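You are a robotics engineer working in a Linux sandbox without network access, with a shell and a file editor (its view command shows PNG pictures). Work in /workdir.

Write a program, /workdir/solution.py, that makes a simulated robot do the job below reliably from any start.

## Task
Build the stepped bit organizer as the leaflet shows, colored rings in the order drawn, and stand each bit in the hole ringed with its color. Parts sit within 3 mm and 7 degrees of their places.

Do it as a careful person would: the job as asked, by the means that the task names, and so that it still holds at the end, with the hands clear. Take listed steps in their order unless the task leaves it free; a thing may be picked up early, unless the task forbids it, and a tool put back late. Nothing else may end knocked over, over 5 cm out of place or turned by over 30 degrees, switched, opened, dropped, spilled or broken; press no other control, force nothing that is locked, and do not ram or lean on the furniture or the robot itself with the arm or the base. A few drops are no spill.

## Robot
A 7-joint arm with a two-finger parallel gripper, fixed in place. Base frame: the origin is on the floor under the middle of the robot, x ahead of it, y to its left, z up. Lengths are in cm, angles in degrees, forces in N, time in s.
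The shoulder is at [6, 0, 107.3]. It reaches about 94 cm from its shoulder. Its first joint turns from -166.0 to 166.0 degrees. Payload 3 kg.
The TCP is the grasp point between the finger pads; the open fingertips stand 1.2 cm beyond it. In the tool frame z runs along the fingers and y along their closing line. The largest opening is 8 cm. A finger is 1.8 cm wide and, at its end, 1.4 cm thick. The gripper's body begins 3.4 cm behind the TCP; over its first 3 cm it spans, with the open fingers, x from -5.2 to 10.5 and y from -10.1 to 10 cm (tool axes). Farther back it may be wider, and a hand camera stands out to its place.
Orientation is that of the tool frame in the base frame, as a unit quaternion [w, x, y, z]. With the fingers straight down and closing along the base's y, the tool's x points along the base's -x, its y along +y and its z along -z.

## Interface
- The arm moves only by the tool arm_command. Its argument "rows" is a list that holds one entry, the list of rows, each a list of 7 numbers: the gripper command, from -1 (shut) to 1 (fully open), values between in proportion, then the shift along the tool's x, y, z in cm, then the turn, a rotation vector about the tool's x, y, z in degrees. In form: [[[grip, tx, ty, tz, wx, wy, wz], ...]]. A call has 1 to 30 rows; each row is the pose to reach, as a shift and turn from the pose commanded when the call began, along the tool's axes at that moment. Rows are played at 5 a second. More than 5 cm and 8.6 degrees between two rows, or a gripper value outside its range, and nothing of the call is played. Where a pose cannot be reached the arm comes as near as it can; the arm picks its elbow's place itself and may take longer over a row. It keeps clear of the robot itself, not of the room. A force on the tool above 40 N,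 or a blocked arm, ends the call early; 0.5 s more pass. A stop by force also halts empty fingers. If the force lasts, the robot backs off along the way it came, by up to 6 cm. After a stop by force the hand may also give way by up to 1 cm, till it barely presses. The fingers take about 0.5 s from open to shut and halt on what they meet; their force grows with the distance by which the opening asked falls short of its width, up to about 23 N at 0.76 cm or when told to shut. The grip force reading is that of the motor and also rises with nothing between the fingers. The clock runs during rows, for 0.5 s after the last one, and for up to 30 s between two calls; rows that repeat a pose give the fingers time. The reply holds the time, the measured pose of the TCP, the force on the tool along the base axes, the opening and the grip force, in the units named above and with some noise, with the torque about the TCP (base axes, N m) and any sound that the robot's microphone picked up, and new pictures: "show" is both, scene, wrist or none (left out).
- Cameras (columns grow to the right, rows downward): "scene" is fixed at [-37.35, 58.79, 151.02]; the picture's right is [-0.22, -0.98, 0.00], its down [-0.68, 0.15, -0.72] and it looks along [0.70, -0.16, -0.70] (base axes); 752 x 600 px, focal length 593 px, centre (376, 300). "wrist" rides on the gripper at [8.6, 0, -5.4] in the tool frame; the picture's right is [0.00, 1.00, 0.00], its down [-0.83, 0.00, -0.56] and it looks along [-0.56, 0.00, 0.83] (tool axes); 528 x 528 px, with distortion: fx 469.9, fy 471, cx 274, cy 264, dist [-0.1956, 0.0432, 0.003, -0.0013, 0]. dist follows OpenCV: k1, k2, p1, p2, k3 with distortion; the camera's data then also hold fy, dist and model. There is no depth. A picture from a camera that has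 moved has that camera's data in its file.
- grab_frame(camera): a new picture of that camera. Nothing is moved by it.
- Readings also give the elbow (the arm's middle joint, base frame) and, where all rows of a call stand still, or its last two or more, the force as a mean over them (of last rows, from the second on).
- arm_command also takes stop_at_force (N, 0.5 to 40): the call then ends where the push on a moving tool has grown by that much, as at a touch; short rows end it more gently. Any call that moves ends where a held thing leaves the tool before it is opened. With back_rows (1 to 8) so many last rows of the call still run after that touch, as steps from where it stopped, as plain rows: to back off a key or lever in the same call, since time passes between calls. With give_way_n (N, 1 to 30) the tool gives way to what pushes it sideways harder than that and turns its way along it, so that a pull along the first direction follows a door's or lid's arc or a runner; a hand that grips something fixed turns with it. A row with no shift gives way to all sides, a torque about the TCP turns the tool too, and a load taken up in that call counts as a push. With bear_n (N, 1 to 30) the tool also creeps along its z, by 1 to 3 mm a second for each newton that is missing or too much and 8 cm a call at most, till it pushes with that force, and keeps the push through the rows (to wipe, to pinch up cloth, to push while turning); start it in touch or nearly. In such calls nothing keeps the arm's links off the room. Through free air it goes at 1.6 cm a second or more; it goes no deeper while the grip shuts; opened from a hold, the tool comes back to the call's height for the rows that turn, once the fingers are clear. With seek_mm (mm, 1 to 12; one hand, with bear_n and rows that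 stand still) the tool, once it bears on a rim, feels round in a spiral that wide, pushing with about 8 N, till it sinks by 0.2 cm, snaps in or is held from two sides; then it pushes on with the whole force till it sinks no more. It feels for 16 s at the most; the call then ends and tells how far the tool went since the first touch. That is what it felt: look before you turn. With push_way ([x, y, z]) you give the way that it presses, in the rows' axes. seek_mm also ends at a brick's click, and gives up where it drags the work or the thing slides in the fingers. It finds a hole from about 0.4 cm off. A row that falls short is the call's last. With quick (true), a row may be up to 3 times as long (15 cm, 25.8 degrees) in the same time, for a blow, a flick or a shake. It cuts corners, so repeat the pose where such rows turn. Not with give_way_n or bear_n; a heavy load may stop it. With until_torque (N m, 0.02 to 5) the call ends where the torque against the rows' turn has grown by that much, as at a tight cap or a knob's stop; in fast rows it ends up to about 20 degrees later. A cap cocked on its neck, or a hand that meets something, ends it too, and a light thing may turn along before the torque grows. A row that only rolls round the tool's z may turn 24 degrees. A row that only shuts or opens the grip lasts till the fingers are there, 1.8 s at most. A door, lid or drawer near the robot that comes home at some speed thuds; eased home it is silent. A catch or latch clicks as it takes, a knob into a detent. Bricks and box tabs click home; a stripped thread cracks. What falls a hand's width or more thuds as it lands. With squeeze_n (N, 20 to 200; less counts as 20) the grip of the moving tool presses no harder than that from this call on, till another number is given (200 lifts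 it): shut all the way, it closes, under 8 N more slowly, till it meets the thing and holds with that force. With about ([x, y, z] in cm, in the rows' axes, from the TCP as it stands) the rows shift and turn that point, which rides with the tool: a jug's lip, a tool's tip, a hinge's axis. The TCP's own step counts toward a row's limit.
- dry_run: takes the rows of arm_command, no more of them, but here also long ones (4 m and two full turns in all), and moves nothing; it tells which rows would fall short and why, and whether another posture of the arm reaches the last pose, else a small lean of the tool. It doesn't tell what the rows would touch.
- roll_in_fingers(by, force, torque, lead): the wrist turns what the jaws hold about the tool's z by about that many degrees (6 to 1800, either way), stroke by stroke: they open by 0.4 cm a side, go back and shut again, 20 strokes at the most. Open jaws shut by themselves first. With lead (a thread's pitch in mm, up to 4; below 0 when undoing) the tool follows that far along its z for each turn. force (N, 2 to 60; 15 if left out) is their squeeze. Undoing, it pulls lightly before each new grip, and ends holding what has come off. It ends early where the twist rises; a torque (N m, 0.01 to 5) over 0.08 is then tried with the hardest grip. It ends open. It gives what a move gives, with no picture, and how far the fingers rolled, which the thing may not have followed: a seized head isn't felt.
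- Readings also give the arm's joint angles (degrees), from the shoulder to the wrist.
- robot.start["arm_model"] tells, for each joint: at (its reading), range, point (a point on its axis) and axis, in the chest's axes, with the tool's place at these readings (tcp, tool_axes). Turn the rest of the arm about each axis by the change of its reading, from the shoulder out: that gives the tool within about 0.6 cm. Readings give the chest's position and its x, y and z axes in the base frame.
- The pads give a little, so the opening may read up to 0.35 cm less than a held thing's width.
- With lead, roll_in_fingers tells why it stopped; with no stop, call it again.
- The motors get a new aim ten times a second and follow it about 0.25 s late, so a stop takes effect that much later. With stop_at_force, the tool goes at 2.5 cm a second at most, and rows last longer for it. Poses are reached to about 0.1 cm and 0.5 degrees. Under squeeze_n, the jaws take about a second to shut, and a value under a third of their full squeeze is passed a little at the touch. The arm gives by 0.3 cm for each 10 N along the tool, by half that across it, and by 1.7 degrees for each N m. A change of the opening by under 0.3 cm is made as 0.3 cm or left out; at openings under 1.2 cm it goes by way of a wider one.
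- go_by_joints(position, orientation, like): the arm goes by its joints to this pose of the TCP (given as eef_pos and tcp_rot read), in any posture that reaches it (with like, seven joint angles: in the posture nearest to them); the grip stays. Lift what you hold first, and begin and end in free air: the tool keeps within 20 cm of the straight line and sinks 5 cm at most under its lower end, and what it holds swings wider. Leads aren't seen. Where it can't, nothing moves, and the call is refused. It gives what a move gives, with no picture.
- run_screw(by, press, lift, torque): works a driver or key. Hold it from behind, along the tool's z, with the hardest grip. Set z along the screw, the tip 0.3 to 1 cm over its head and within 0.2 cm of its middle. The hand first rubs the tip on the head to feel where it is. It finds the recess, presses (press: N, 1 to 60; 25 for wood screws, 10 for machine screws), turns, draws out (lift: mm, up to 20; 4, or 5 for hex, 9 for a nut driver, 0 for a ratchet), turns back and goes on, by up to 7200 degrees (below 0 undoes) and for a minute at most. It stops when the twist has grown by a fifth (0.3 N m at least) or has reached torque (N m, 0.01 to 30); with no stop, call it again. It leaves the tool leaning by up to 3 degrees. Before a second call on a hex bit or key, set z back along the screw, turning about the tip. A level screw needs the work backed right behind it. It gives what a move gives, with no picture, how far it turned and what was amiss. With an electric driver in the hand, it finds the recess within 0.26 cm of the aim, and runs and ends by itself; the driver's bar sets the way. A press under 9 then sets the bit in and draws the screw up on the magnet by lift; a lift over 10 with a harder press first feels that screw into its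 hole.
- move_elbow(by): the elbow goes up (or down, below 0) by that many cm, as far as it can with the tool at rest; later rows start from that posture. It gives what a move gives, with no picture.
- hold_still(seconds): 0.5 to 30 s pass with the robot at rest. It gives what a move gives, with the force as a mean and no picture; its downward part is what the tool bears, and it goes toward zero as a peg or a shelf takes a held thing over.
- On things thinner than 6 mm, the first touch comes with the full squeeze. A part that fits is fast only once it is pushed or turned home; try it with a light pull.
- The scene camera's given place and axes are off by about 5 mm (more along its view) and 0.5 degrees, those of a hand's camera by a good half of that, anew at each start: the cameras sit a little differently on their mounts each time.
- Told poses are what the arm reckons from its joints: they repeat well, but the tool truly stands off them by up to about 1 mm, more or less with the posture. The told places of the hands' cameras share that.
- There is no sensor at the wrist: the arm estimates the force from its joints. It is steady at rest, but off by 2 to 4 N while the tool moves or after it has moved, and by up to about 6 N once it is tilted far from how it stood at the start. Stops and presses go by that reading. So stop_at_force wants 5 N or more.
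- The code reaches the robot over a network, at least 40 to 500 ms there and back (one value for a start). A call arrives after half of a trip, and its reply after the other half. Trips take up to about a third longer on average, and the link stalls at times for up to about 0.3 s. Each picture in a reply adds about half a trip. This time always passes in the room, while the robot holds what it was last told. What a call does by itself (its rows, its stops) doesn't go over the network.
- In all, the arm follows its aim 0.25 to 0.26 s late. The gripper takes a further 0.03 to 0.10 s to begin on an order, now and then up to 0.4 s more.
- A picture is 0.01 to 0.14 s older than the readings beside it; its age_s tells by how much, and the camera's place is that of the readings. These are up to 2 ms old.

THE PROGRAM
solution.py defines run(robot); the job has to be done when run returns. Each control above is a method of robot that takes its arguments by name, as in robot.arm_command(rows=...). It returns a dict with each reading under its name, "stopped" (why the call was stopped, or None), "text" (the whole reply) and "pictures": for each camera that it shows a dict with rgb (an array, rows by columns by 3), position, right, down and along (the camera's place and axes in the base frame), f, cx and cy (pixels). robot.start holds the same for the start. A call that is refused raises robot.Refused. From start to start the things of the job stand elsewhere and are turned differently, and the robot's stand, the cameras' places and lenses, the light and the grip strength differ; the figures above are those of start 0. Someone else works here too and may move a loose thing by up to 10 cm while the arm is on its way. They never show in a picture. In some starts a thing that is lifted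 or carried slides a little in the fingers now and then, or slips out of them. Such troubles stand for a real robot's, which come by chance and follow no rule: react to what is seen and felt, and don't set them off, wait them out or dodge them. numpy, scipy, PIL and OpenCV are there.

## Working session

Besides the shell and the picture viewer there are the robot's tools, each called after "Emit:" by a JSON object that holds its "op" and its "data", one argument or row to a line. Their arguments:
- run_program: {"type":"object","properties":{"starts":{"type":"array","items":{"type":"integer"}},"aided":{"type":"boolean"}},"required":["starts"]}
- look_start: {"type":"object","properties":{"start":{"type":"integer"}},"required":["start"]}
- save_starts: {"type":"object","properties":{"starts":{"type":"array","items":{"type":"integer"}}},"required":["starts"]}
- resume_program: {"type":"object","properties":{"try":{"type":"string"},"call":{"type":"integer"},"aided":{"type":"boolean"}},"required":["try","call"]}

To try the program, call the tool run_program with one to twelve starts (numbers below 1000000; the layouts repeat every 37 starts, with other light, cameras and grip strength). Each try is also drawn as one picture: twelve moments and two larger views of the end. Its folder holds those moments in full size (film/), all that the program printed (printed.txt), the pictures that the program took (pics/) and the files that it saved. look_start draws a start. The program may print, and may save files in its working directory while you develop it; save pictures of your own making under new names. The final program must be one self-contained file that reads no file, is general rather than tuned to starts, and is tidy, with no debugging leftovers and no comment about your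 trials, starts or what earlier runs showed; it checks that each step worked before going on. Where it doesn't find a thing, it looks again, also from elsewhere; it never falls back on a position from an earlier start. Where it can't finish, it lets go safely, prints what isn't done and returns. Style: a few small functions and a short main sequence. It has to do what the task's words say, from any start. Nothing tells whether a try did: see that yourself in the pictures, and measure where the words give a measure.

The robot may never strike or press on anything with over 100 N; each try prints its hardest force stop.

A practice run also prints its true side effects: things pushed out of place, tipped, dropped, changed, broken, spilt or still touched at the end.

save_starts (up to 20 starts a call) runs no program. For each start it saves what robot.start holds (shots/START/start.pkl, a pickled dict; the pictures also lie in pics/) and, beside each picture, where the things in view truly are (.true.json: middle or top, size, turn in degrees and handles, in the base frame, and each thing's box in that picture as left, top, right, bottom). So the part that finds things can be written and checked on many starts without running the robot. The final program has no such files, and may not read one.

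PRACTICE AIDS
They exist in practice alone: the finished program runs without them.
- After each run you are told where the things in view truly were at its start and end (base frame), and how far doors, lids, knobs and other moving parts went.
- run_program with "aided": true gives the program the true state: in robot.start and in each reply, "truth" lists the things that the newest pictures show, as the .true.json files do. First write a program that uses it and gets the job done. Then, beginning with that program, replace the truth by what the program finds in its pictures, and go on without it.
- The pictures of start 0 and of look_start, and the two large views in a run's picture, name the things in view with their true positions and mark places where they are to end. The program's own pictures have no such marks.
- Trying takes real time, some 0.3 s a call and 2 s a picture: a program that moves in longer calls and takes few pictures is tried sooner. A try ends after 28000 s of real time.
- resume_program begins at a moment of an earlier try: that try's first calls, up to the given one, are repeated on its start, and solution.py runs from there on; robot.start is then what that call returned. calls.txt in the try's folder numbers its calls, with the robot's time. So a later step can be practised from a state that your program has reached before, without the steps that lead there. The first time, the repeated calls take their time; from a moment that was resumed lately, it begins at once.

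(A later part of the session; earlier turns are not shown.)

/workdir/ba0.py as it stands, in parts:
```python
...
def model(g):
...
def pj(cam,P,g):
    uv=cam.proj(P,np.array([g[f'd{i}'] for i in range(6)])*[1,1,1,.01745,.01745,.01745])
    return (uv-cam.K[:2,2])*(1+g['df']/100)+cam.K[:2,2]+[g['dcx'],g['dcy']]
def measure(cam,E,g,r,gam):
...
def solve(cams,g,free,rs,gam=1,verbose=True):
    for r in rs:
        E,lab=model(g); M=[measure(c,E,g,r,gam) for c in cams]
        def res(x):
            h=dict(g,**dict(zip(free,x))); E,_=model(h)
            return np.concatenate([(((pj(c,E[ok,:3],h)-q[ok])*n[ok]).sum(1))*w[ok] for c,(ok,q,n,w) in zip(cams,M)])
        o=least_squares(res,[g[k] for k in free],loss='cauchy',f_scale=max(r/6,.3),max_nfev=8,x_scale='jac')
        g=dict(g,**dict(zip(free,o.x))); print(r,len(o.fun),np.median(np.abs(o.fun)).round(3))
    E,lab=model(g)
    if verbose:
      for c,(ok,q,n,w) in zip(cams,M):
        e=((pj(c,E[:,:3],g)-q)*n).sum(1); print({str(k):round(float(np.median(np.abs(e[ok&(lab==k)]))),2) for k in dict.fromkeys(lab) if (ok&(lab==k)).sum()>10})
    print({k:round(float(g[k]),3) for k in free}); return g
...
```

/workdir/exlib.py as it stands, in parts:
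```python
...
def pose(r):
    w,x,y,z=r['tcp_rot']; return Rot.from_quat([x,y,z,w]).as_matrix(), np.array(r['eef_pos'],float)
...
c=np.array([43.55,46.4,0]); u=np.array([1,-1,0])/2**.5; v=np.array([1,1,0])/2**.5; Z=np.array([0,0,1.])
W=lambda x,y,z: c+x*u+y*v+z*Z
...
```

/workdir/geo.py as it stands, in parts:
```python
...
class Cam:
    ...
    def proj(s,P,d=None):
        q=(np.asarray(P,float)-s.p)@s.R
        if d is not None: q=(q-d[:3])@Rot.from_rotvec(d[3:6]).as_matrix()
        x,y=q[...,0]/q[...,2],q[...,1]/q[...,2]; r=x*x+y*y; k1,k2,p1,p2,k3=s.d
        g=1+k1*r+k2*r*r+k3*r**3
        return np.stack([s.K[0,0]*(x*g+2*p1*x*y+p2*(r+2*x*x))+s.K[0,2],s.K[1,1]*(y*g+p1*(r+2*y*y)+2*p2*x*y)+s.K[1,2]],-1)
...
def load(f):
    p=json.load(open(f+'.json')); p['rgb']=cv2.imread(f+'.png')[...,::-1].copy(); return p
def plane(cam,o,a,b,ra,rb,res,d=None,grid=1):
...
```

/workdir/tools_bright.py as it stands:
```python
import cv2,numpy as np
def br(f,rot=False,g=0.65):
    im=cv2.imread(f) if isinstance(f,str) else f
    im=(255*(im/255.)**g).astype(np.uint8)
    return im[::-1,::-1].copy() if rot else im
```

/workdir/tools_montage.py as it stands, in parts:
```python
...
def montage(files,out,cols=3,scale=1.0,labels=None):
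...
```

```bash
cd /workdir; head -24 runs/006_start0/printed.txt | cut -c1-200; python3 - <<'E'
from geo import *; from tools_bright import *; from tools_montage import *
L={n:r for n,r,l in pickle.load(open('runs/006_start0/log.pkl','rb'))}
print(L['a'].keys())
ims=[br(L[n]['pictures']['scene']['rgb'][...,::-1]) for n in L if n.startswith('hand')]
montage(ims,'tmp/m.png',3,.85)
montage([br(L[n]['pictures']['wrist']['rgb'][330:,:,::-1],g=.5) for n in L if n.startswith('fing')],'tmp/m2.png',2,1.7)
E
```

```text
go t 3.2 err [-0.07  0.04 -0.01] [ 0.15 -0.06 -0.18] None F [2.3, -1.2, 1.1] [0.23, 0.08, -0.02] gap 8.0 0.1 []
hold t 4.2 err [-0.02 -0.01 -0.01] [-0.06 -0.15 -0.18] None F [2.3, -0.9, 0.3] [0.21, 0.11, -0.01] gap 8.0 0.1 []
hold t 5.4 err [-0.02 -0.01 -0.02] [-0.06 -0.15 -0.18] None F [2.6, -1.0, 0.2] [0.22, 0.12, -0.01] gap 8.0 0.1 []
hold t 6.4 err [-0.02 -0.01 -0.01] [-0.06 -0.15 -0.18] None F [2.5, -1.2, 0.2] [0.23, 0.12, -0.01] gap 8.0 0.0 []
hold t 7.5 err [-0.02  0.   -0.01] [-0.06 -0.15 -0.18] None F [2.5, -1.2, 0.2] [0.24, 0.12, -0.01] gap 8.0 0.0 []
fine t 8.7 err [-0.05  0.01 -0.03] [0.11 0.04 0.16] None F [2.0, -2.3, 0.6] [0.31, 0.11, 0.0] gap 8.0 0.1 []
   left [-0.03  0.01 -0.02] [0.17 0.19 0.33]
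fine t 9.9 err [-0.09  0.01 -0.05] [ 0.09 -0.21 -0.02] None F [2.6, -1.3, -1.0] [0.2, 0.22, 0.0] gap 8.0 0.0 []
   left [-0.04  0.   -0.02] [-0.02 -0.26 -0.18]
fine t 11.1 err [-0.07  0.02 -0.02] [-0.13  0.32 -0.2 ] None F [2.0, -1.1, 0.1] [0.2, 0.3, 0.0] gap 8.0 0.1 []
   left [0.02 0.01 0.03] [-0.22  0.53 -0.18]
go t 12.3 err [ 0.02 -0.02 -0.02] [-0.13  0.32 -0.2 ] None F [0.6, -1.6, -0.2] [0.17, 0.11, -0.04] gap 8.0 0.0 []
go t 13.5 err [-0.01 -0.02 -0.02] [-0.13  0.32 -0.2 ] None F [0.7, -1.8, -0.3] [0.19, 0.12, -0.03] gap 8.0 0.1 []
go t 14.7 err [0.03 0.03 0.  ] [-0.13  0.32 -0.2 ] None F [-0.6, -1.6, 0.3] [0.15, -0.08, -0.01] gap 8.0 0.0 []
go t 15.9 err [ 0.    0.03 -0.02] [-0.13  0.32 -0.2 ] None F [-1.0, -1.1, 0.6] [0.13, -0.14, 0.01] gap 8.0 0.1 []
go t 17.1 err [ 0.   -0.03  0.  ] [-0.13  0.32 -0.2 ] None F [1.1, 0.4, 0.6] [0.09, 0.01, 0.16] gap 8.0 0.1 []
go t 18.3 err [ 0.01 -0.02  0.02] [-0.13  0.32 -0.2 ] None F [0.0, 0.4, 0.9] [-0.01, -0.08, 0.14] gap 8.0 0.0 []
taken
a t 20.0 err [ 0.04 -0.01  0.  ] [0.01 0.27 0.08] None F [1.9, 0.6, -0.8] [-0.08, 0.07, -0.09] gap 8.0 0.0 []
b t 23.9 err [-0.02 -0.   -0.05] [ 0.01  0.01 -0.08] None F [-0.8, 0.0, -0.4] [-0.08, -0.18, 0.03] gap 8.0 0.1 []
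c t 26.8 err [-0.04 -0.04  0.  ] [ 0.2   0.04 -0.17] None F [0.2, 0.5, -1.5] [-0.07, -0.08, 0.01] gap 8.0 0.0 []
d t 29.1 err [-0.03 -0.01  0.06] [-0.02  0.13  0.  ] None F [0.7, 1.0, -1.0] [-0.04, 0.13, 0.12] gap 8.0 0.0 []
e t 32.2 err [-0.06 -0.05  0.01] [ 0.01  0.   -0.08] None F [3.4, -1.4, 0.0] [0.1, 0.21, -0.23] gap 8.0 0.0 []
f t 34.9 err [-0.05  0.01 -0.  ] [ 0.16  0.05 -0.19] None F [-0.2, -0.5, 0.3] [0.22, -0.04, 0.01] gap 8.0 0.1 []
dict_keys(['stopped', 'text', 'taken', 'pictures'])
```

View /workdir/tmp/m.png

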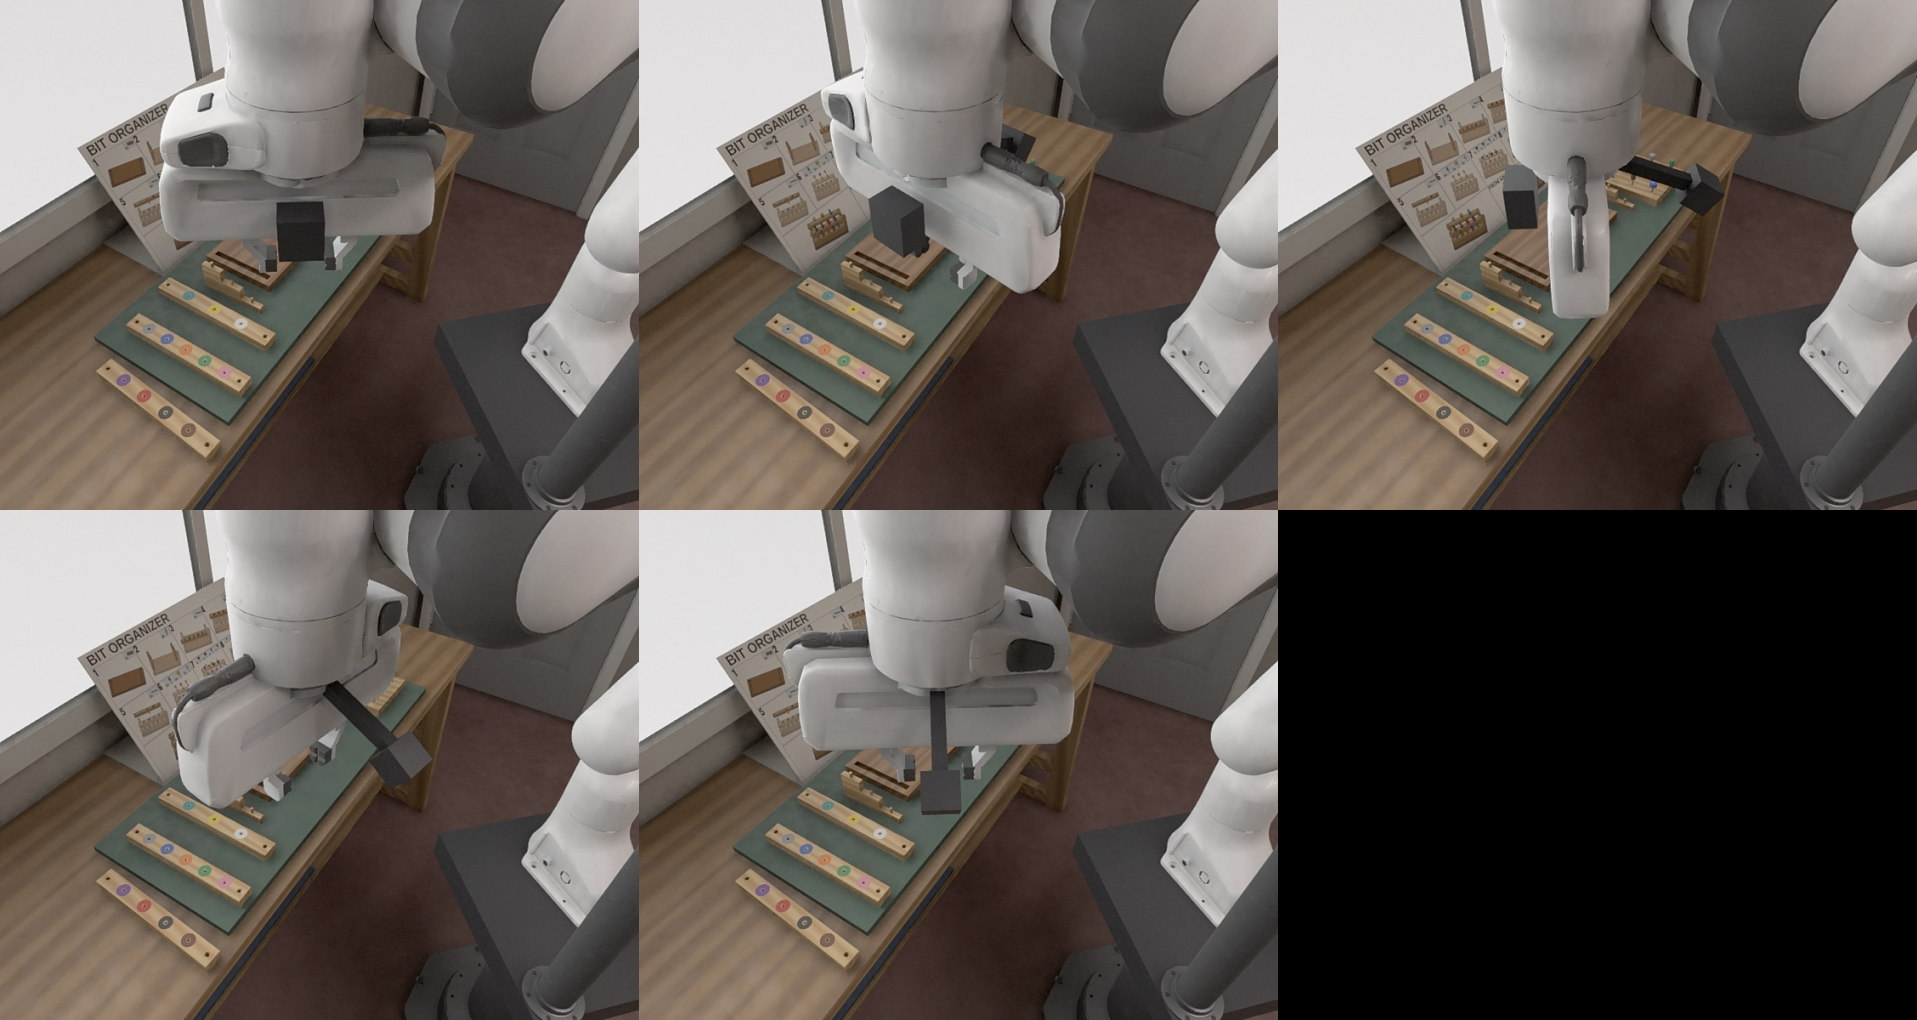

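View /workdir/tmp/m2.png

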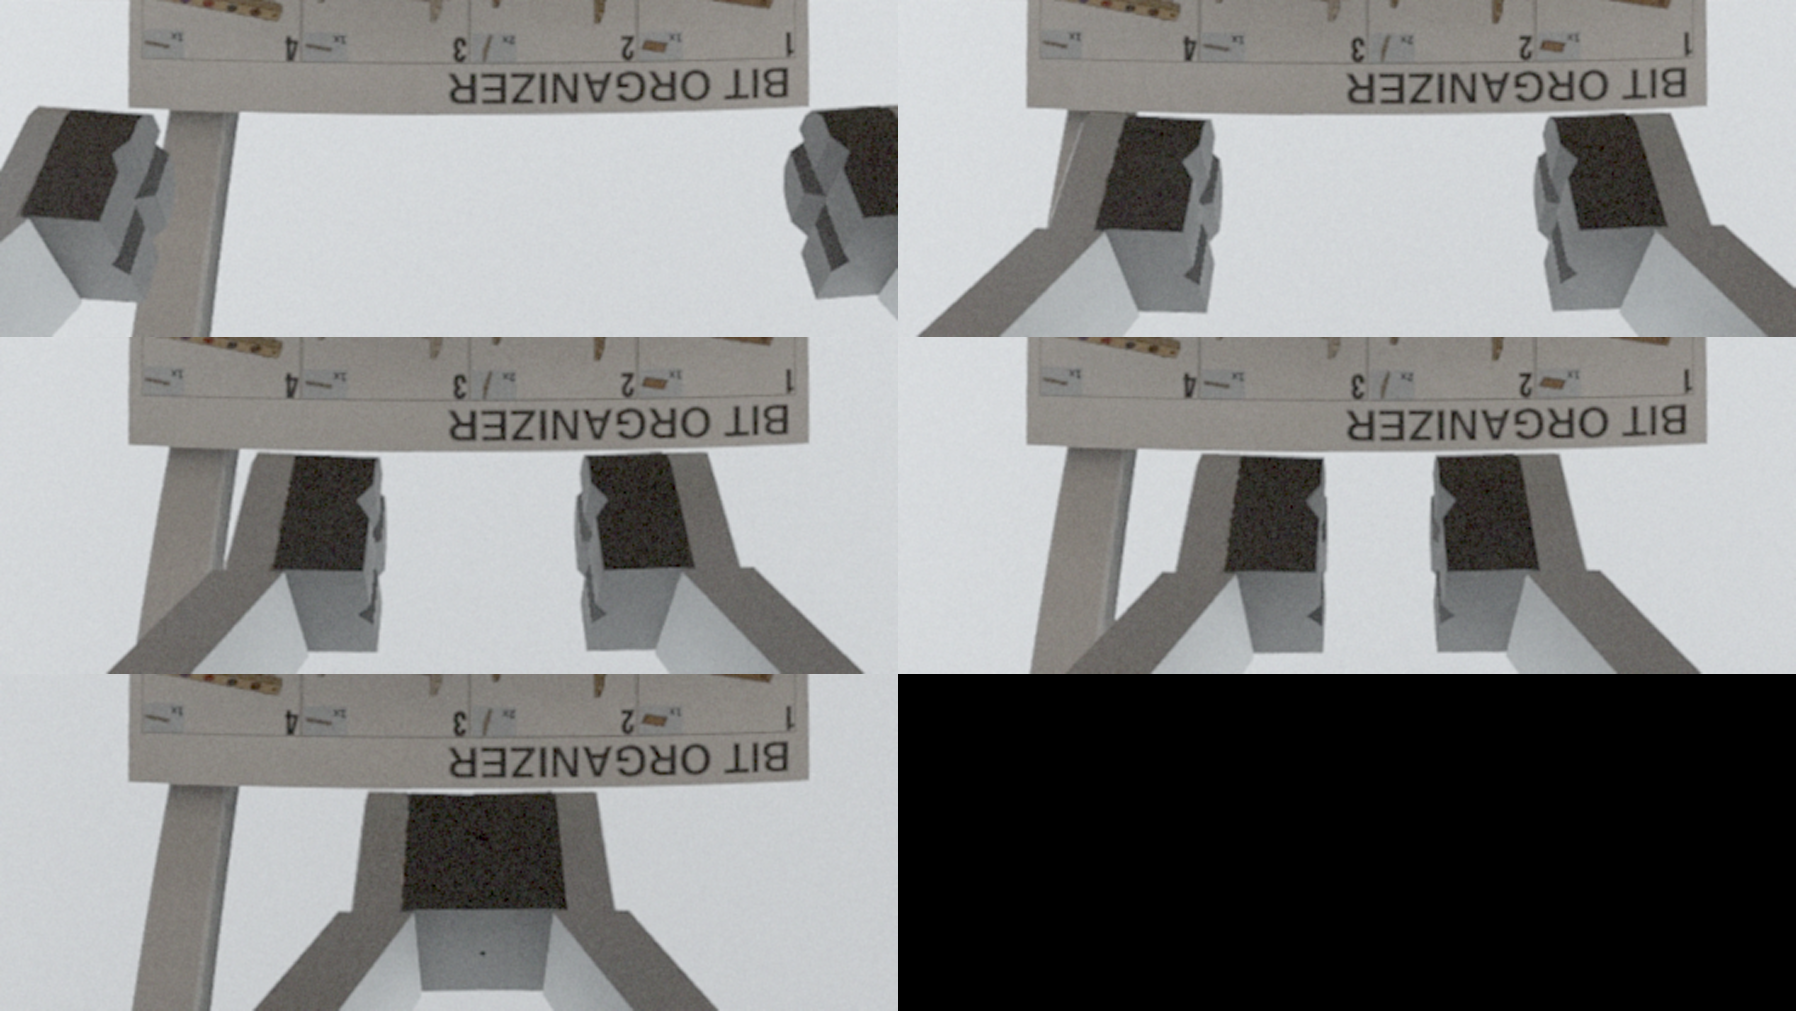

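```bash
cd /workdir; python3 - <<'E'
from ba0 import *; from exlib import pose
from tools_bright import *; from tools_montage import *
for i in range(0,39,4):
    d=pickle.load(open(f'shots/{i}/start.pkl','rb')); R,p=pose(d); w=d['pictures']['wrist']; c=Cam(w)
    print(i,(R.T@(c.p-p)).round(2),(R.T@c.R[:,2]).round(3),(R.T@c.R[:,0]).round(3),w['f'],w['fy'],w['cx'],w['cy'],w['dist'],w['rgb'].shape,d['pictures']['scene']['f'],d['pictures']['scene'].get('dist'))
L={n:r for n,r,l in pickle.load(open('runs/006_start0/log.pkl','rb'))}
cams=[Cam(L[n]['pictures']['wrist']) for n in 'abcdefghijklmnopq']
g=pickle.load(open('tmp/g.pkl','rb')); g.update(df=0,dcx=0,dcy=0)
free=[k for k in G if k not in('cx','cy','yaw','df','dcx','dcy')]
g=solve(cams,g,free,[5,3,2,2],gam=2.2)
pickle.dump(g,open('tmp/g2.pkl','wb'))
g=solve(cams,g,free+['df','dcx','dcy'],[2,2],gam=2.2,verbose=False)
montage([br(L[n]['pictures']['wrist']['rgb'][...,::-1],True) for n in 'cdklmn'],'tmp/m.png',3,1.25)
E
```

```text
0 [ 8.7   0.04 -5.44] [-0.562 -0.002  0.827] [-0.001  1.     0.001] 469.9 471.0 274.0 264.0 [-0.196  0.043  0.003 -0.001  0.   ] (528, 528, 3) 592.6 None
4 [ 8.61  0.05 -5.45] [-0.563  0.002  0.827] [-0.001  1.    -0.003] 469.9 471.0 274.0 264.0 [-0.196  0.043  0.003 -0.001  0.   ] (528, 528, 3) 714.1 None
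8 [ 8.66  0.08 -5.44] [-0.563 -0.     0.827] [-0.002  1.    -0.001] 469.9 471.0 274.0 264.0 [-0.196  0.043  0.003 -0.001  0.   ] (528, 528, 3) 824.2 None
12 [ 8.61 -0.08 -5.47] [-0.562 -0.001  0.827] [-0.     1.     0.001] 469.9 471.0 274.0 264.0 [-0.196  0.043  0.003 -0.001  0.   ] (528, 528, 3) 617.8 None
16 [ 8.68 -0.06 -5.44] [-0.563  0.     0.826] [0.001 1.    0.   ] 469.9 471.0 274.0 264.0 [-0.196  0.043  0.003 -0.001  0.   ] (528, 528, 3) 706.5 None
20 [ 8.55 -0.06 -5.43] [-0.561  0.001  0.828] [ 0.     1.    -0.001] 469.9 471.0 274.0 264.0 [-0.196  0.043  0.003 -0.001  0.   ] (528, 528, 3) 824.2 None
24 [ 8.65 -0.11 -5.48] [-0.562  0.     0.827] [ 0.  1. -0.] 469.9 471.0 274.0 264.0 [-0.196  0.043  0.003 -0.001  0.   ] (528, 528, 3) 704.6 None
28 [ 8.69  0.04 -5.45] [-0.563 -0.     0.826] [-0.  1. -0.] 469.9 471.0 274.0 264.0 [-0.196  0.043  0.003 -0.001  0.   ] (528, 528, 3) 824.2 None
32 [ 8.7  -0.08 -5.45] [-0.563  0.     0.827] [-0.     1.    -0.001] 469.9 471.0 274.0 264.0 [-0.196  0.043  0.003 -0.001  0.   ] (528, 528, 3) 666.5 None
36 [ 8.74 -0.03 -5.43] [-0.565  0.002  0.825] [ 0.002  1.    -0.001] 469.9 471.0 274.0 264.0 [-0.196  0.043  0.003 -0.001  0.   ] (528, 528, 3) 557.3 None
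5 4388 0.373
3 4327 0.358
2 4254 0.345
2 4254 0.345
{'base': 0.2, 'slot': 0.27, 'mat': 0.87, 'R': 0.14}
{'base': 0.15, 'slot': 0.17, 'L': 0.39, 'rail3': 0.39, 'ring3': 0.49}
{'base': 0.29, 'slot': 0.29, 'L': 0.37, 'rail3': 0.17, 'ring3': 0.26}
{'base': 0.12, 'slot': 0.11, 'mat': 1.0, 'L': 0.33, 'rail3': 0.47, 'ring3': 0.24, 'rail4': 1.03, 'ring4': 1.3, 'rail5': 0.65, 'ring5': 0.37}
{'base': 0.46, 'slot': 0.55, 'L': 0.79, 'rail3': 0.79, 'ring3': 0.65, 'rail5': 0.85, 'ring5': 0.91}
{'L': 0.47, 'rail3': 0.3, 'ring3': 0.23, 'rail5': 0.07, 'ring5': 0.11}
{'base': 0.49, 'slot': 0.64, 'L': 0.44}
{'base': 0.31, 'slot': 0.16, 'L': 0.56, 'R': 0.2}
{'base': 0.5, 'slot': 0.46, 'R': 0.32, 'block': 0.38}
{'base': 0.31, 'slot': 0.12, 'R': 0.43, 'block': 0.53}
{'mat': 0.63, 'R': 1.1, 'block': 0.31}
{'mat': 0.62, 'block': 0.25}
{'mat': 0.4, 'block': 0.24}
{'mat': 0.69, 'block': 0.21}
{'mat': 0.43, 'R': 0.33, 'block': 0.48}
{'base': 0.46, 'slot': 0.71, 'mat': 0.49, 'R': 0.75, 'block': 0.42}
{'base': 0.2, 'slot': 0.44, 'mat': 0.31, 'R': 0.54, 'block': 0.33}
{'bu': -0.046, 'bv': 2.971, 'byaw': -0.026, 'bz': 77.397, 'bw': 13.781, 'bd': 8.182, 'su': 11.899, 'sw': 0.636, 'sd': 6.943, 'mu0': -40.094, 'mu1': 39.976, 'mv0': -17.944, 'mv1': 12.811, 'mz': 75.54, 'Lu': -18.551, 'Lv': -0.006, 'Ru': 18.44, 'Rv': -0.013, 'h1': 76.784, 'h2': 79.18, 'h3': 81.592, 'sl': 6.883, 'st': 2.289, 'sth': 0.58, 'r3u': -24.238, 'r3v': -0.013, 'r3y': 89.982, 'r5u': -34.032, 'r5v': -1.805, 'r5y': 90.417, 'r4u': -44.594, 'r4v': -4.033, 'r4y': 86.68, 'rz': 77.543, 'rz4': 76.178, 'rl': 13.105, 'rw': 1.597, 'p3': 6.401, 'p4': 5.182, 'p5': 4.405, 'rr': 1.191, 'ku': 29.97, 'kv': -0.275, 'kz': 77.489, 'kw': 7.504, 'kd': 10.745, 'd0': -0.185, 'd1': 0.23, 'd2': 0.629, 'd3': -0.038, 'd4': -0.056, 'd5': 0.113}
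2 4254 0.345
2 4254 0.345
{'bu': -0.046, 'bv': 2.971, 'byaw': -0.026, 'bz': 77.397, 'bw': 13.781, 'bd': 8.182, 'su': 11.899, 'sw': 0.636, 'sd': 6.943, 'mu0': -40.094, 'mu1': 39.976, 'mv0': -17.944, 'mv1': 12.811, 'mz': 75.54, 'Lu': -18.551, 'Lv': -0.006, 'Ru': 18.44, 'Rv': -0.013, 'h1': 76.784, 'h2': 79.18, 'h3': 81.592, 'sl': 6.883, 'st': 2.289, 'sth': 0.58, 'r3u': -24.238, 'r3v': -0.013, 'r3y': 89.982, 'r5u': -34.032, 'r5v': -1.805, 'r5y': 90.417, 'r4u': -44.594, 'r4v': -4.033, 'r4y': 86.68, 'rz': 77.543, 'rz4': 76.178, 'rl': 13.105, 'rw': 1.597, 'p3': 6.401, 'p4': 5.182, 'p5': 4.405, 'rr': 1.191, 'ku': 29.97, 'kv': -0.275, 'kz': 77.489, 'kw': 7.504, 'kd': 10.745, 'd0': -0.185, 'd1': 0.23, 'd2': 0.629, 'd3': -0.038, 'd4': -0.056, 'd5': 0.113, 'df': 0.0, 'dcx': 0.0, 'dcy': 0.0}
```

View /workdir/tmp/m.png

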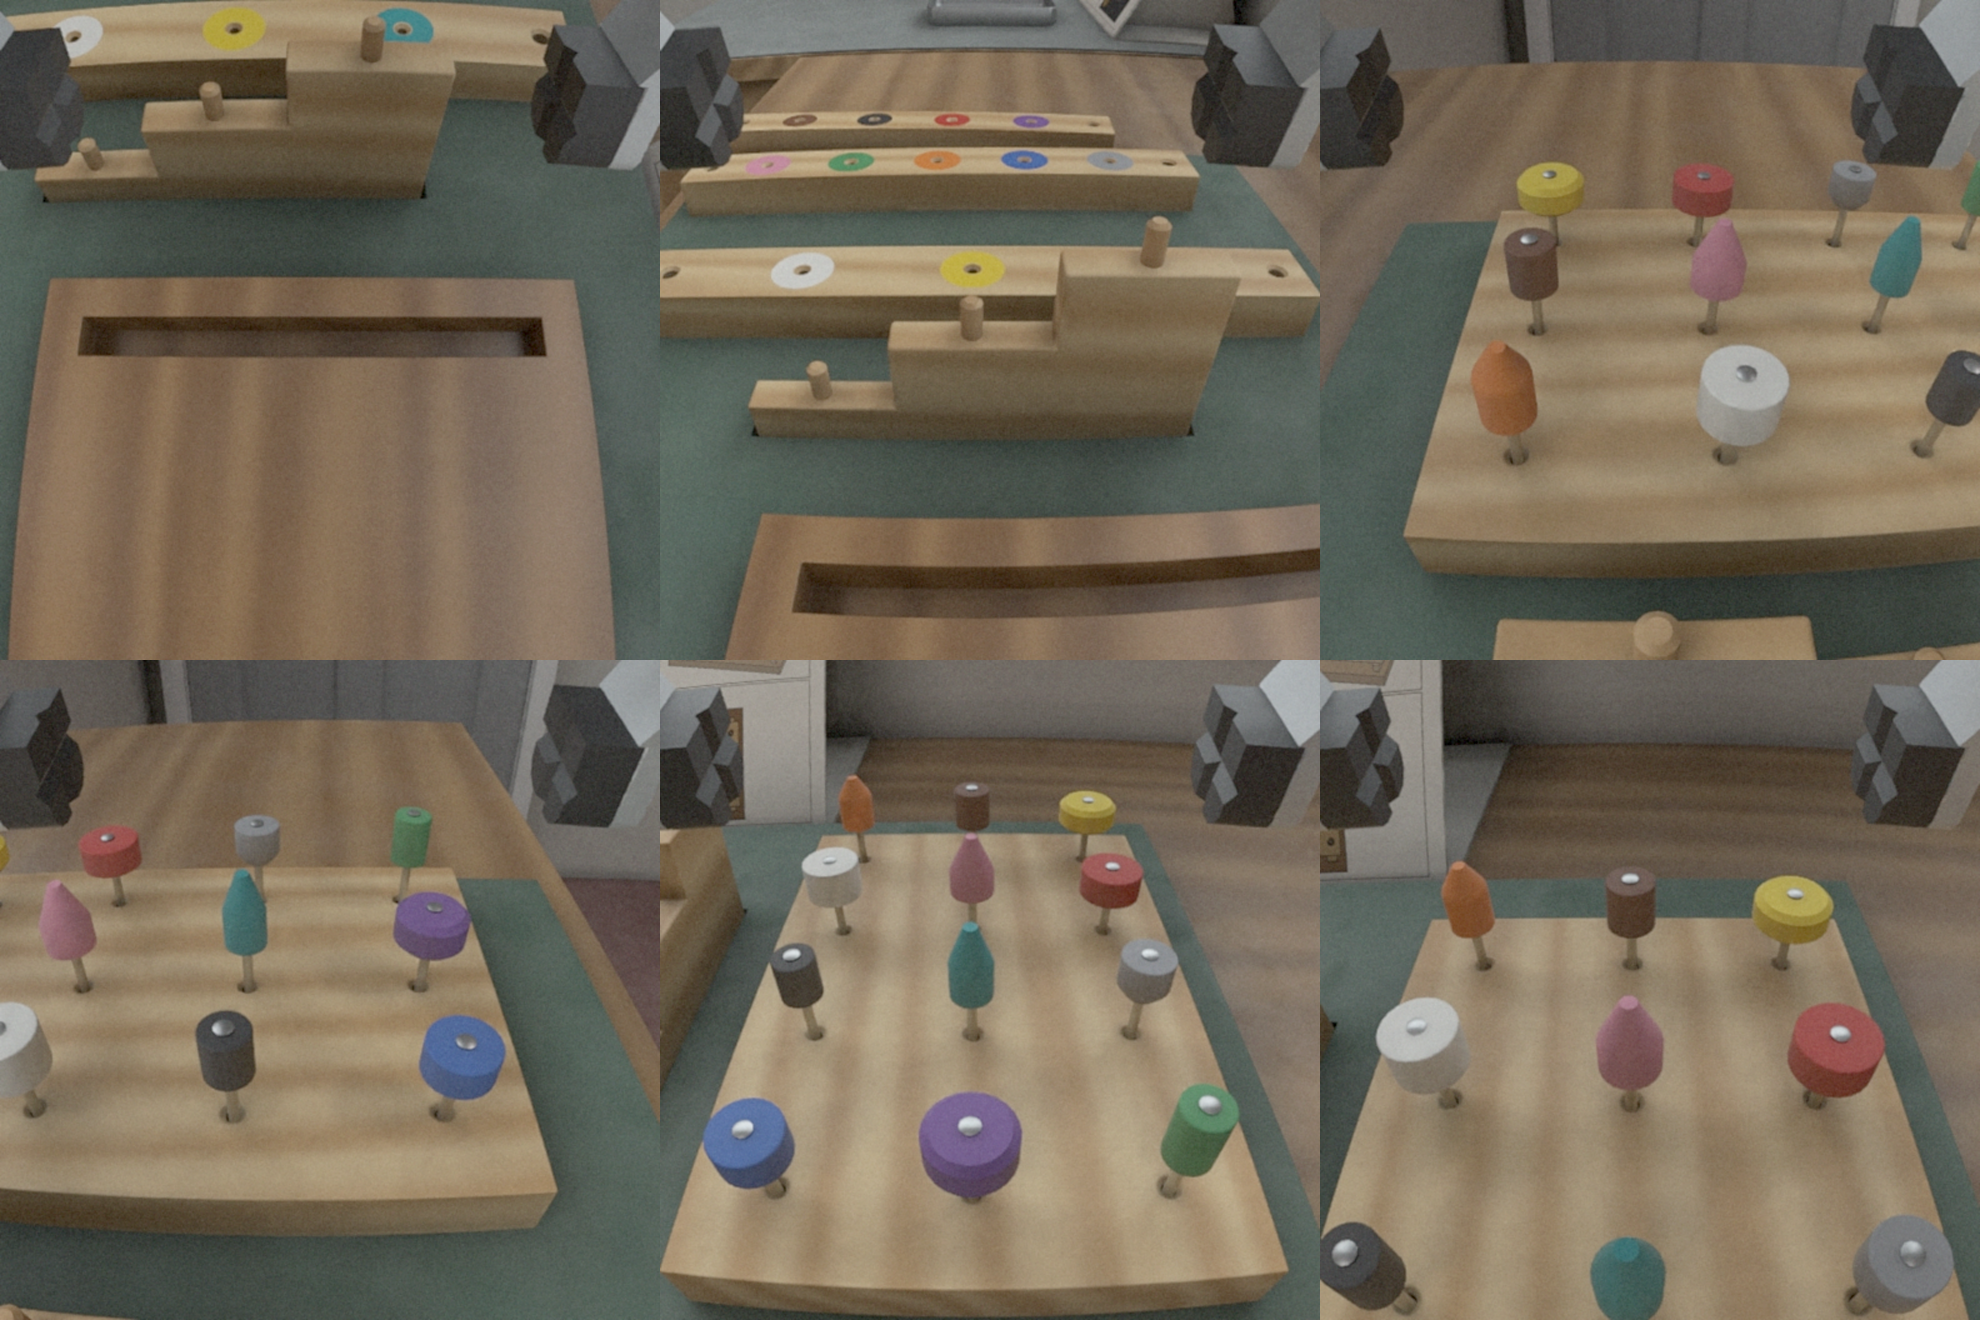

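```bash
cd /workdir; python3 - <<'E'
from ba0 import *; from exlib import *
from tools_bright import *; from tools_montage import *
LL=pickle.load(open('runs/006_start0/log.pkl','rb'))
for n,r,l in LL[:17:2]:
    R,p=pose(l); c_=Cam(r['pictures']['wrist'])
    print(n,(R.T@(c_.p-p)).round(2),Rot.from_matrix(CR.T@R.T@c_.R).as_rotvec(degrees=True).round(2),r['pictures']['wrist']['age_s'])
print(LL[0][1]['pictures']['wrist']['position'],LL[0][1]['pictures']['wrist']['right'])
L={n:r for n,r,l in LL}
g=pickle.load(open('tmp/g2.pkl','rb')); d=np.array([g[f'd{i}'] for i in range(6)])*[1,1,1,.01745,.01745,.01745]
names=[['blue','purple','green'],['black','teal','grey'],['white','pink','red'],['orange','brown','yellow']]
ims=[];lab=[]
for j in range(4):
  for i in range(3):
    o=W(29.97+5*(i-1),-0.25+5.5*(j-1.5),77.5)
    best=None
    for n in 'klmnpq':
        cm=Cam(L[n]['pictures']['wrist']); uv=cm.proj(np.array([o,o+4*Z]),d); w=cm.p-o-2*Z
        if (uv>30).all() and (uv<500).all() and not (uv[1,1]>370 and abs(uv[1,0]-274)>150):
            sc=np.linalg.norm(w)*(1+2*w[2]/np.linalg.norm(w))
            if best is None or sc<best[0]: best=(sc,cm,w)
    _,cm,w=best; a=np.cross(Z,w); a/=np.linalg.norm(a)
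    ims.append(plane(cm,o,a,Z,(-1.6,1.6),(-.6,4.8),.0125,d,grid=.5)); lab.append(names[j][i]+' %.0f'%np.degrees(np.arcsin(w[2]/np.linalg.norm(w))))
montage(ims,'tmp/m.png',6,1,lab)
E
```

```text
a [ 8.68  0.09 -5.46] [-0.1  -0.09  0.08] 0.024
c [ 8.56 -0.   -5.47] [-0.01  0.03  0.08] 0.048
e [ 8.56  0.09 -5.5 ] [ 0.03 -0.08  0.06] 0.034
g [ 8.64  0.08 -5.44] [ 0.08 -0.07  0.01] 0.022
i [ 8.72  0.01 -5.47] [-0.05 -0.14  0.1 ] 0.045
k [ 8.72 -0.05 -5.47] [-0.14 -0.05  0.1 ] 0.018
m [ 8.63  0.08 -5.43] [ 0.07 -0.12  0.01] 0.036
o [ 8.66  0.06 -5.44] [0.04 0.02 0.13] 0.029
q [ 8.55  0.05 -5.44] [ 0.14 -0.09  0.02] 0.035
[ 33.23  36.18 107.42] [-0.705  0.709 -0.001]
```

View /workdir/tmp/m.png

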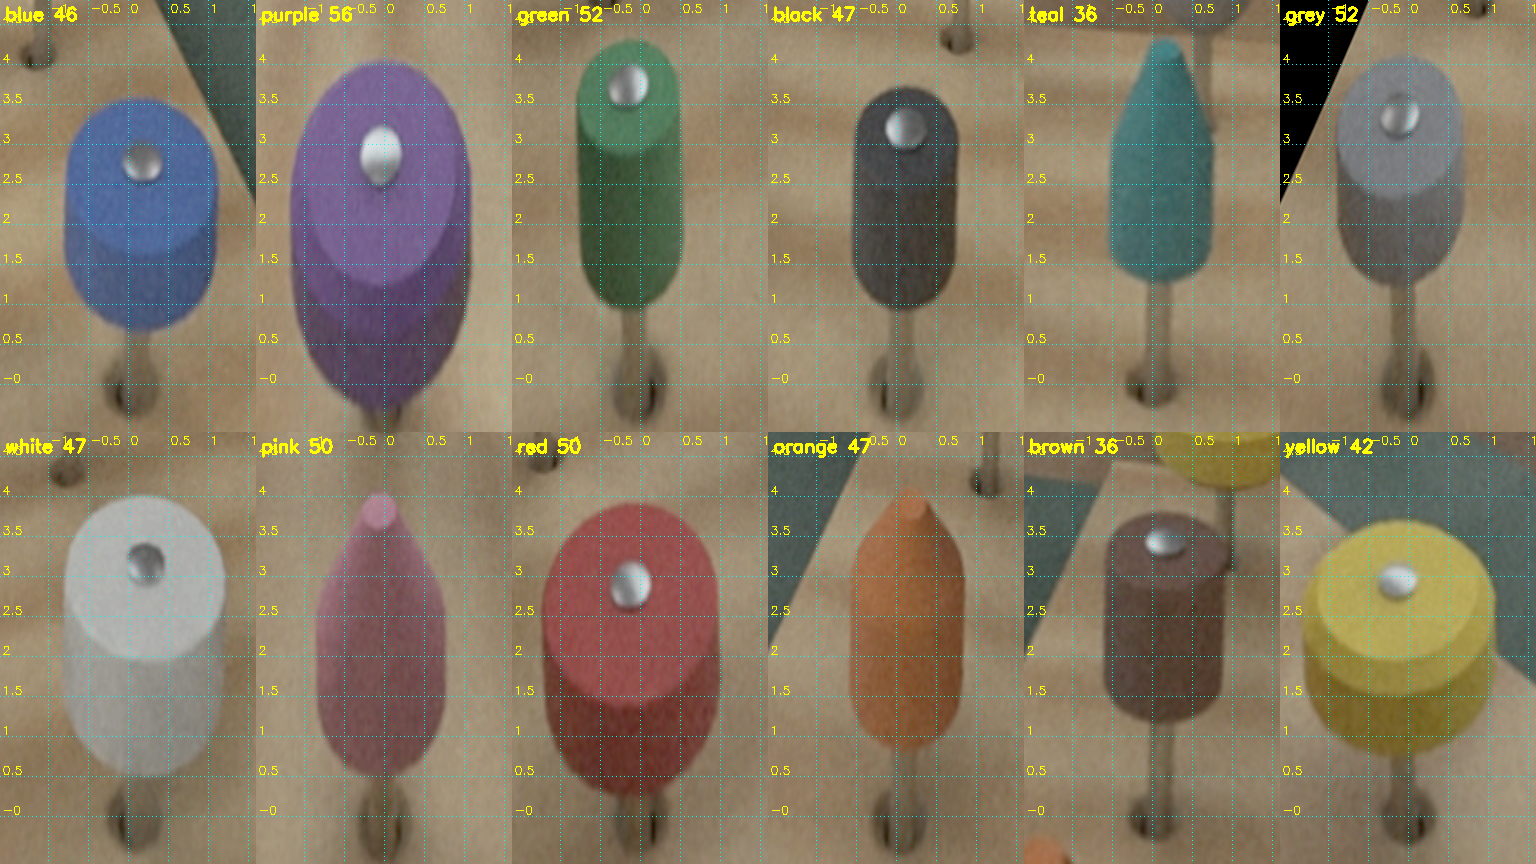

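```bash
cd /workdir; cat > ba1.py <<'E'
from ba0 import *; from exlib import *
LL=pickle.load(open('runs/006_start0/log.pkl','rb'))[:17]
g0=pickle.load(open('tmp/g2.pkl','rb')); g0.update(r4u=-44.12,r4v=-3.96,rz4=76.05,mv0=-17.1,p4=5.2)
free=[k for k in G if k not in('cx','cy','yaw','df','dcx','dcy')]
cams=[Cam(r['pictures']['wrist']) for n,r,l in LL]
A_=np.vstack([np.c_[c_.R@CR.T,np.eye(3)] for c_ in cams]); b=np.concatenate([c_.p-l['eef_pos'] for c_,(n,r,l) in zip(cams,LL)])
x=np.linalg.lstsq(A_,b,rcond=None)[0]; print(x,(A_@x-b).std())
g=solve(cams,g0,free,[3,2,2],gam=2.2,verbose=False)
# per picture corrections
E_,lab=model(g)
for cm,(n,r,l) in zip(cams,LL):
    ok,q,nn,w=measure(cm,E_,g,2.5,2.2); ok&=lab!='mat'
    def res(x): return np.r_[((pj(cm,E_[ok,:3]-x,g)-q[ok])*nn[ok]).sum(1)*w[ok],x*3]
    o=least_squares(res,np.zeros(3),loss='cauchy',f_scale=.3)
    print(n,o.x,np.median(np.abs(o.fun)).round(2),l['joint angles'])
E
python3 ba1.py
```

```text
[ 8.624 -0.015 -5.423 -0.073  0.052  0.028] 0.018354451887771673
3 4355 0.359
2 4308 0.349
2 4308 0.349
{'bu': -0.046, 'bv': 2.971, 'byaw': -0.026, 'bz': 77.397, 'bw': 13.781, 'bd': 8.182, 'su': 11.899, 'sw': 0.636, 'sd': 6.943, 'mu0': -40.094, 'mu1': 39.976, 'mv0': -17.1, 'mv1': 12.811, 'mz': 75.54, 'Lu': -18.551, 'Lv': -0.006, 'Ru': 18.44, 'Rv': -0.013, 'h1': 76.784, 'h2': 79.18, 'h3': 81.592, 'sl': 6.883, 'st': 2.289, 'sth': 0.58, 'r3u': -24.238, 'r3v': -0.013, 'r3y': 89.982, 'r5u': -34.032, 'r5v': -1.805, 'r5y': 90.417, 'r4u': -44.12, 'r4v': -3.96, 'r4y': 86.68, 'rz': 77.543, 'rz4': 76.05, 'rl': 13.105, 'rw': 1.597, 'p3': 6.401, 'p4': 5.2, 'p5': 4.405, 'rr': 1.191, 'ku': 29.97, 'kv': -0.275, 'kz': 77.489, 'kw': 7.504, 'kd': 10.745, 'd0': -0.185, 'd1': 0.23, 'd2': 0.629, 'd3': -0.038, 'd4': -0.056, 'd5': 0.113}
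a [ 0.04   0.004 -0.04 ] 0.12 [27.8, 3.9, 24.1, 122.1, -1.2, 58.6, 7.6]
b [-0.011  0.008  0.009] 0.16 [20.2, 21.3, 27.5, 108.1, -17.2, 54.2, -78.7]
c [-0.009 -0.012 -0.02 ] 0.16 [44.3, 37.7, 24.0, 98.0, -33.9, 56.8, -49.5]
d [ 0.014 -0.014  0.041] 0.23 [23.3, 36.0, 40.9, 112.9, -12.6, 35.4, -67.3]
e [ 0.017 -0.024 -0.038] 0.15 [54.1, 41.7, 21.1, 82.3, -20.1, 77.9, -10.0]
f [-0.003  0.008 -0.021] 0.11 [58.7, 42.0, 20.0, 85.3, -3.8, 71.4, 32.4]
g [-0.017  0.016 -0.011] 0.16 [47.5, 34.3, 15.5, 102.3, -7.6, 53.4, 21.0]
h [ 0.033  0.012 -0.028] 0.11 [39.6, 32.2, 14.3, 77.1, -4.4, 95.5, 8.8]
i [ 0.006 -0.054 -0.07 ] 0.12 [51.9, 21.0, 4.4, 105.8, 3.2, 52.7, 99.1]
j [ 0.005 -0.031 -0.061] 0.15 [32.4, 30.2, 4.2, 108.0, 16.7, 45.4, 68.9]
k [ 0.045  0.002 -0.034] 0.13 [42.7, 34.6, -13.0, 102.1, -9.2, 41.3, 84.0]
l [ 0.012 -0.022 -0.038] 0.12 [44.1, 21.4, -16.3, 124.8, -14.1, 31.5, 86.0]
m [-0.008  0.002  0.015] 0.17 [0.0, 19.4, 19.6, 130.6, -0.6, 18.6, -26.6]
n [0.019 0.024 0.003] 0.1 [9.1, 31.1, 14.9, 110.3, -6.7, 29.6, -18.2]
o [ 0.038 -0.003  0.015] 0.12 [18.8, 40.0, 10.3, 74.1, -13.4, 90.1, -14.1]
p [ 0.007 -0.051  0.058] 0.2 [-5.3, 41.3, 27.5, 94.0, -9.1, 49.1, -88.0]
q [ 0.01  -0.032  0.045] 0.12 [-14.6, 29.7, 30.2, 114.0, -5.5, 41.2, -93.5]
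```

```bash
cd /workdir; python3 - <<'E'
s=open('ba0.py').read()
s=s.replace("""        o=least_squares(res,[g[k] for k in free],loss='cauchy',f_scale=max(r/6,.3),max_nfev=8,x_scale='jac')
        g=dict(g,**dict(zip(free,o.x))); print(r,len(o.fun),np.median(np.abs(o.fun)).round(3))""",
"""        x=np.array([g[k] for k in free],float); e=res(x); J=np.array([(res(x+d*1e-3)-e)/1e-3 for d in np.eye(len(x))]).T; dx=0*x
        for _ in range(10):
            w_=1/(1+((e+J@dx)/max(r/6,.3))**2); dx=-np.linalg.solve(J.T@(J*w_[:,None])+10*np.eye(len(x)),J.T@(w_*e))
        g=dict(g,**dict(zip(free,x+dx))); print(r,len(e),np.median(np.abs(e+J@dx)).round(3))""")
open('ba0.py','w').write(s)
s=open('ba1.py').read()
s=s.replace("# per picture","pickle.dump(g,open('tmp/g3.pkl','wb'))\nsolve(cams,g,free+['df','dcx','dcy'],[2,2],gam=2.2,verbose=False)\n# per picture")
open('ba1.py','w').write(s)
E
python3 ba1.py
```

```text
[ 8.624 -0.015 -5.423 -0.073  0.052  0.028] 0.018354451887771673
3 4355 0.216
2 4309 0.197
2 4311 0.195
{'bu': -0.051, 'bv': 2.983, 'byaw': -0.0, 'bz': 77.375, 'bw': 13.784, 'bd': 8.181, 'su': 11.902, 'sw': 0.634, 'sd': 6.947, 'mu0': -40.339, 'mu1': 39.945, 'mv0': -17.313, 'mv1': 12.754, 'mz': 75.525, 'Lu': -18.553, 'Lv': -0.009, 'Ru': 18.453, 'Rv': -0.019, 'h1': 76.758, 'h2': 79.148, 'h3': 81.561, 'sl': 6.873, 'st': 2.276, 'sth': 0.582, 'r3u': -24.248, 'r3v': -0.011, 'r3y': 89.991, 'r5u': -34.044, 'r5v': -1.804, 'r5y': 90.469, 'r4u': -44.223, 'r4v': -3.997, 'r4y': 86.8, 'rz': 77.504, 'rz4': 75.957, 'rl': 13.102, 'rw': 1.598, 'p3': 6.4, 'p4': 5.216, 'p5': 4.403, 'rr': 1.192, 'ku': 29.96, 'kv': -0.277, 'kz': 77.473, 'kw': 7.485, 'kd': 10.728, 'd0': -0.135, 'd1': 0.189, 'd2': 0.68, 'd3': -0.128, 'd4': -0.158, 'd5': 0.077}
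2 4310 0.198
2 4306 0.198
{'bu': -0.052, 'bv': 2.983, 'byaw': 0.005, 'bz': 77.366, 'bw': 13.78, 'bd': 8.181, 'su': 11.898, 'sw': 0.635, 'sd': 6.947, 'mu0': -40.347, 'mu1': 39.946, 'mv0': -17.314, 'mv1': 12.757, 'mz': 75.513, 'Lu': -18.555, 'Lv': -0.009, 'Ru': 18.45, 'Rv': -0.016, 'h1': 76.745, 'h2': 79.137, 'h3': 81.55, 'sl': 6.874, 'st': 2.278, 'sth': 0.582, 'r3u': -24.248, 'r3v': -0.013, 'r3y': 89.996, 'r5u': -34.046, 'r5v': -1.807, 'r5y': 90.472, 'r4u': -44.248, 'r4v': -3.998, 'r4y': 86.818, 'rz': 77.495, 'rz4': 75.938, 'rl': 13.103, 'rw': 1.598, 'p3': 6.401, 'p4': 5.216, 'p5': 4.404, 'rr': 1.192, 'ku': 29.96, 'kv': -0.277, 'kz': 77.462, 'kw': 7.488, 'kd': 10.73, 'd0': -0.135, 'd1': 0.176, 'd2': 0.655, 'd3': -0.144, 'd4': -0.145, 'd5': 0.073, 'df': 0.148, 'dcx': 0.108, 'dcy': -0.051}
a [ 0.004  0.003 -0.019] 0.1 [27.8, 3.9, 24.1, 122.1, -1.2, 58.6, 7.6]
b [ 0.009 -0.008  0.006] 0.11 [20.2, 21.3, 27.5, 108.1, -17.2, 54.2, -78.7]
c [ 0.001  0.007 -0.001] 0.11 [44.3, 37.7, 24.0, 98.0, -33.9, 56.8, -49.5]
d [ 0.007 -0.007  0.01 ] 0.17 [23.3, 36.0, 40.9, 112.9, -12.6, 35.4, -67.3]
e [ 0.025 -0.024 -0.023] 0.11 [54.1, 41.7, 21.1, 82.3, -20.1, 77.9, -10.0]
f [-0.001  0.003 -0.007] 0.09 [58.7, 42.0, 20.0, 85.3, -3.8, 71.4, 32.4]
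g [-0.007  0.009  0.006] 0.15 [47.5, 34.3, 15.5, 102.3, -7.6, 53.4, 21.0]
h [0.006 0.018 0.005] 0.1 [39.6, 32.2, 14.3, 77.1, -4.4, 95.5, 8.8]
i [-0.008 -0.018 -0.067] 0.1 [51.9, 21.0, 4.4, 105.8, 3.2, 52.7, 99.1]
j [-0.    -0.026 -0.031] 0.14 [32.4, 30.2, 4.2, 108.0, 16.7, 45.4, 68.9]
k [ 0.052 -0.012 -0.069] 0.14 [42.7, 34.6, -13.0, 102.1, -9.2, 41.3, 84.0]
l [ 0.002 -0.044 -0.059] 0.09 [44.1, 21.4, -16.3, 124.8, -14.1, 31.5, 86.0]
m [-0.008  0.005  0.004] 0.09 [0.0, 19.4, 19.6, 130.6, -0.6, 18.6, -26.6]
n [0.008 0.009 0.005] 0.07 [9.1, 31.1, 14.9, 110.3, -6.7, 29.6, -18.2]
o [ 0.021 -0.002 -0.008] 0.1 [18.8, 40.0, 10.3, 74.1, -13.4, 90.1, -14.1]
p [-0.002 -0.033  0.042] 0.19 [-5.3, 41.3, 27.5, 94.0, -9.1, 49.1, -88.0]
q [-0.001 -0.006  0.013] 0.13 [-14.6, 29.7, 30.2, 114.0, -5.5, 41.2, -93.5]
```

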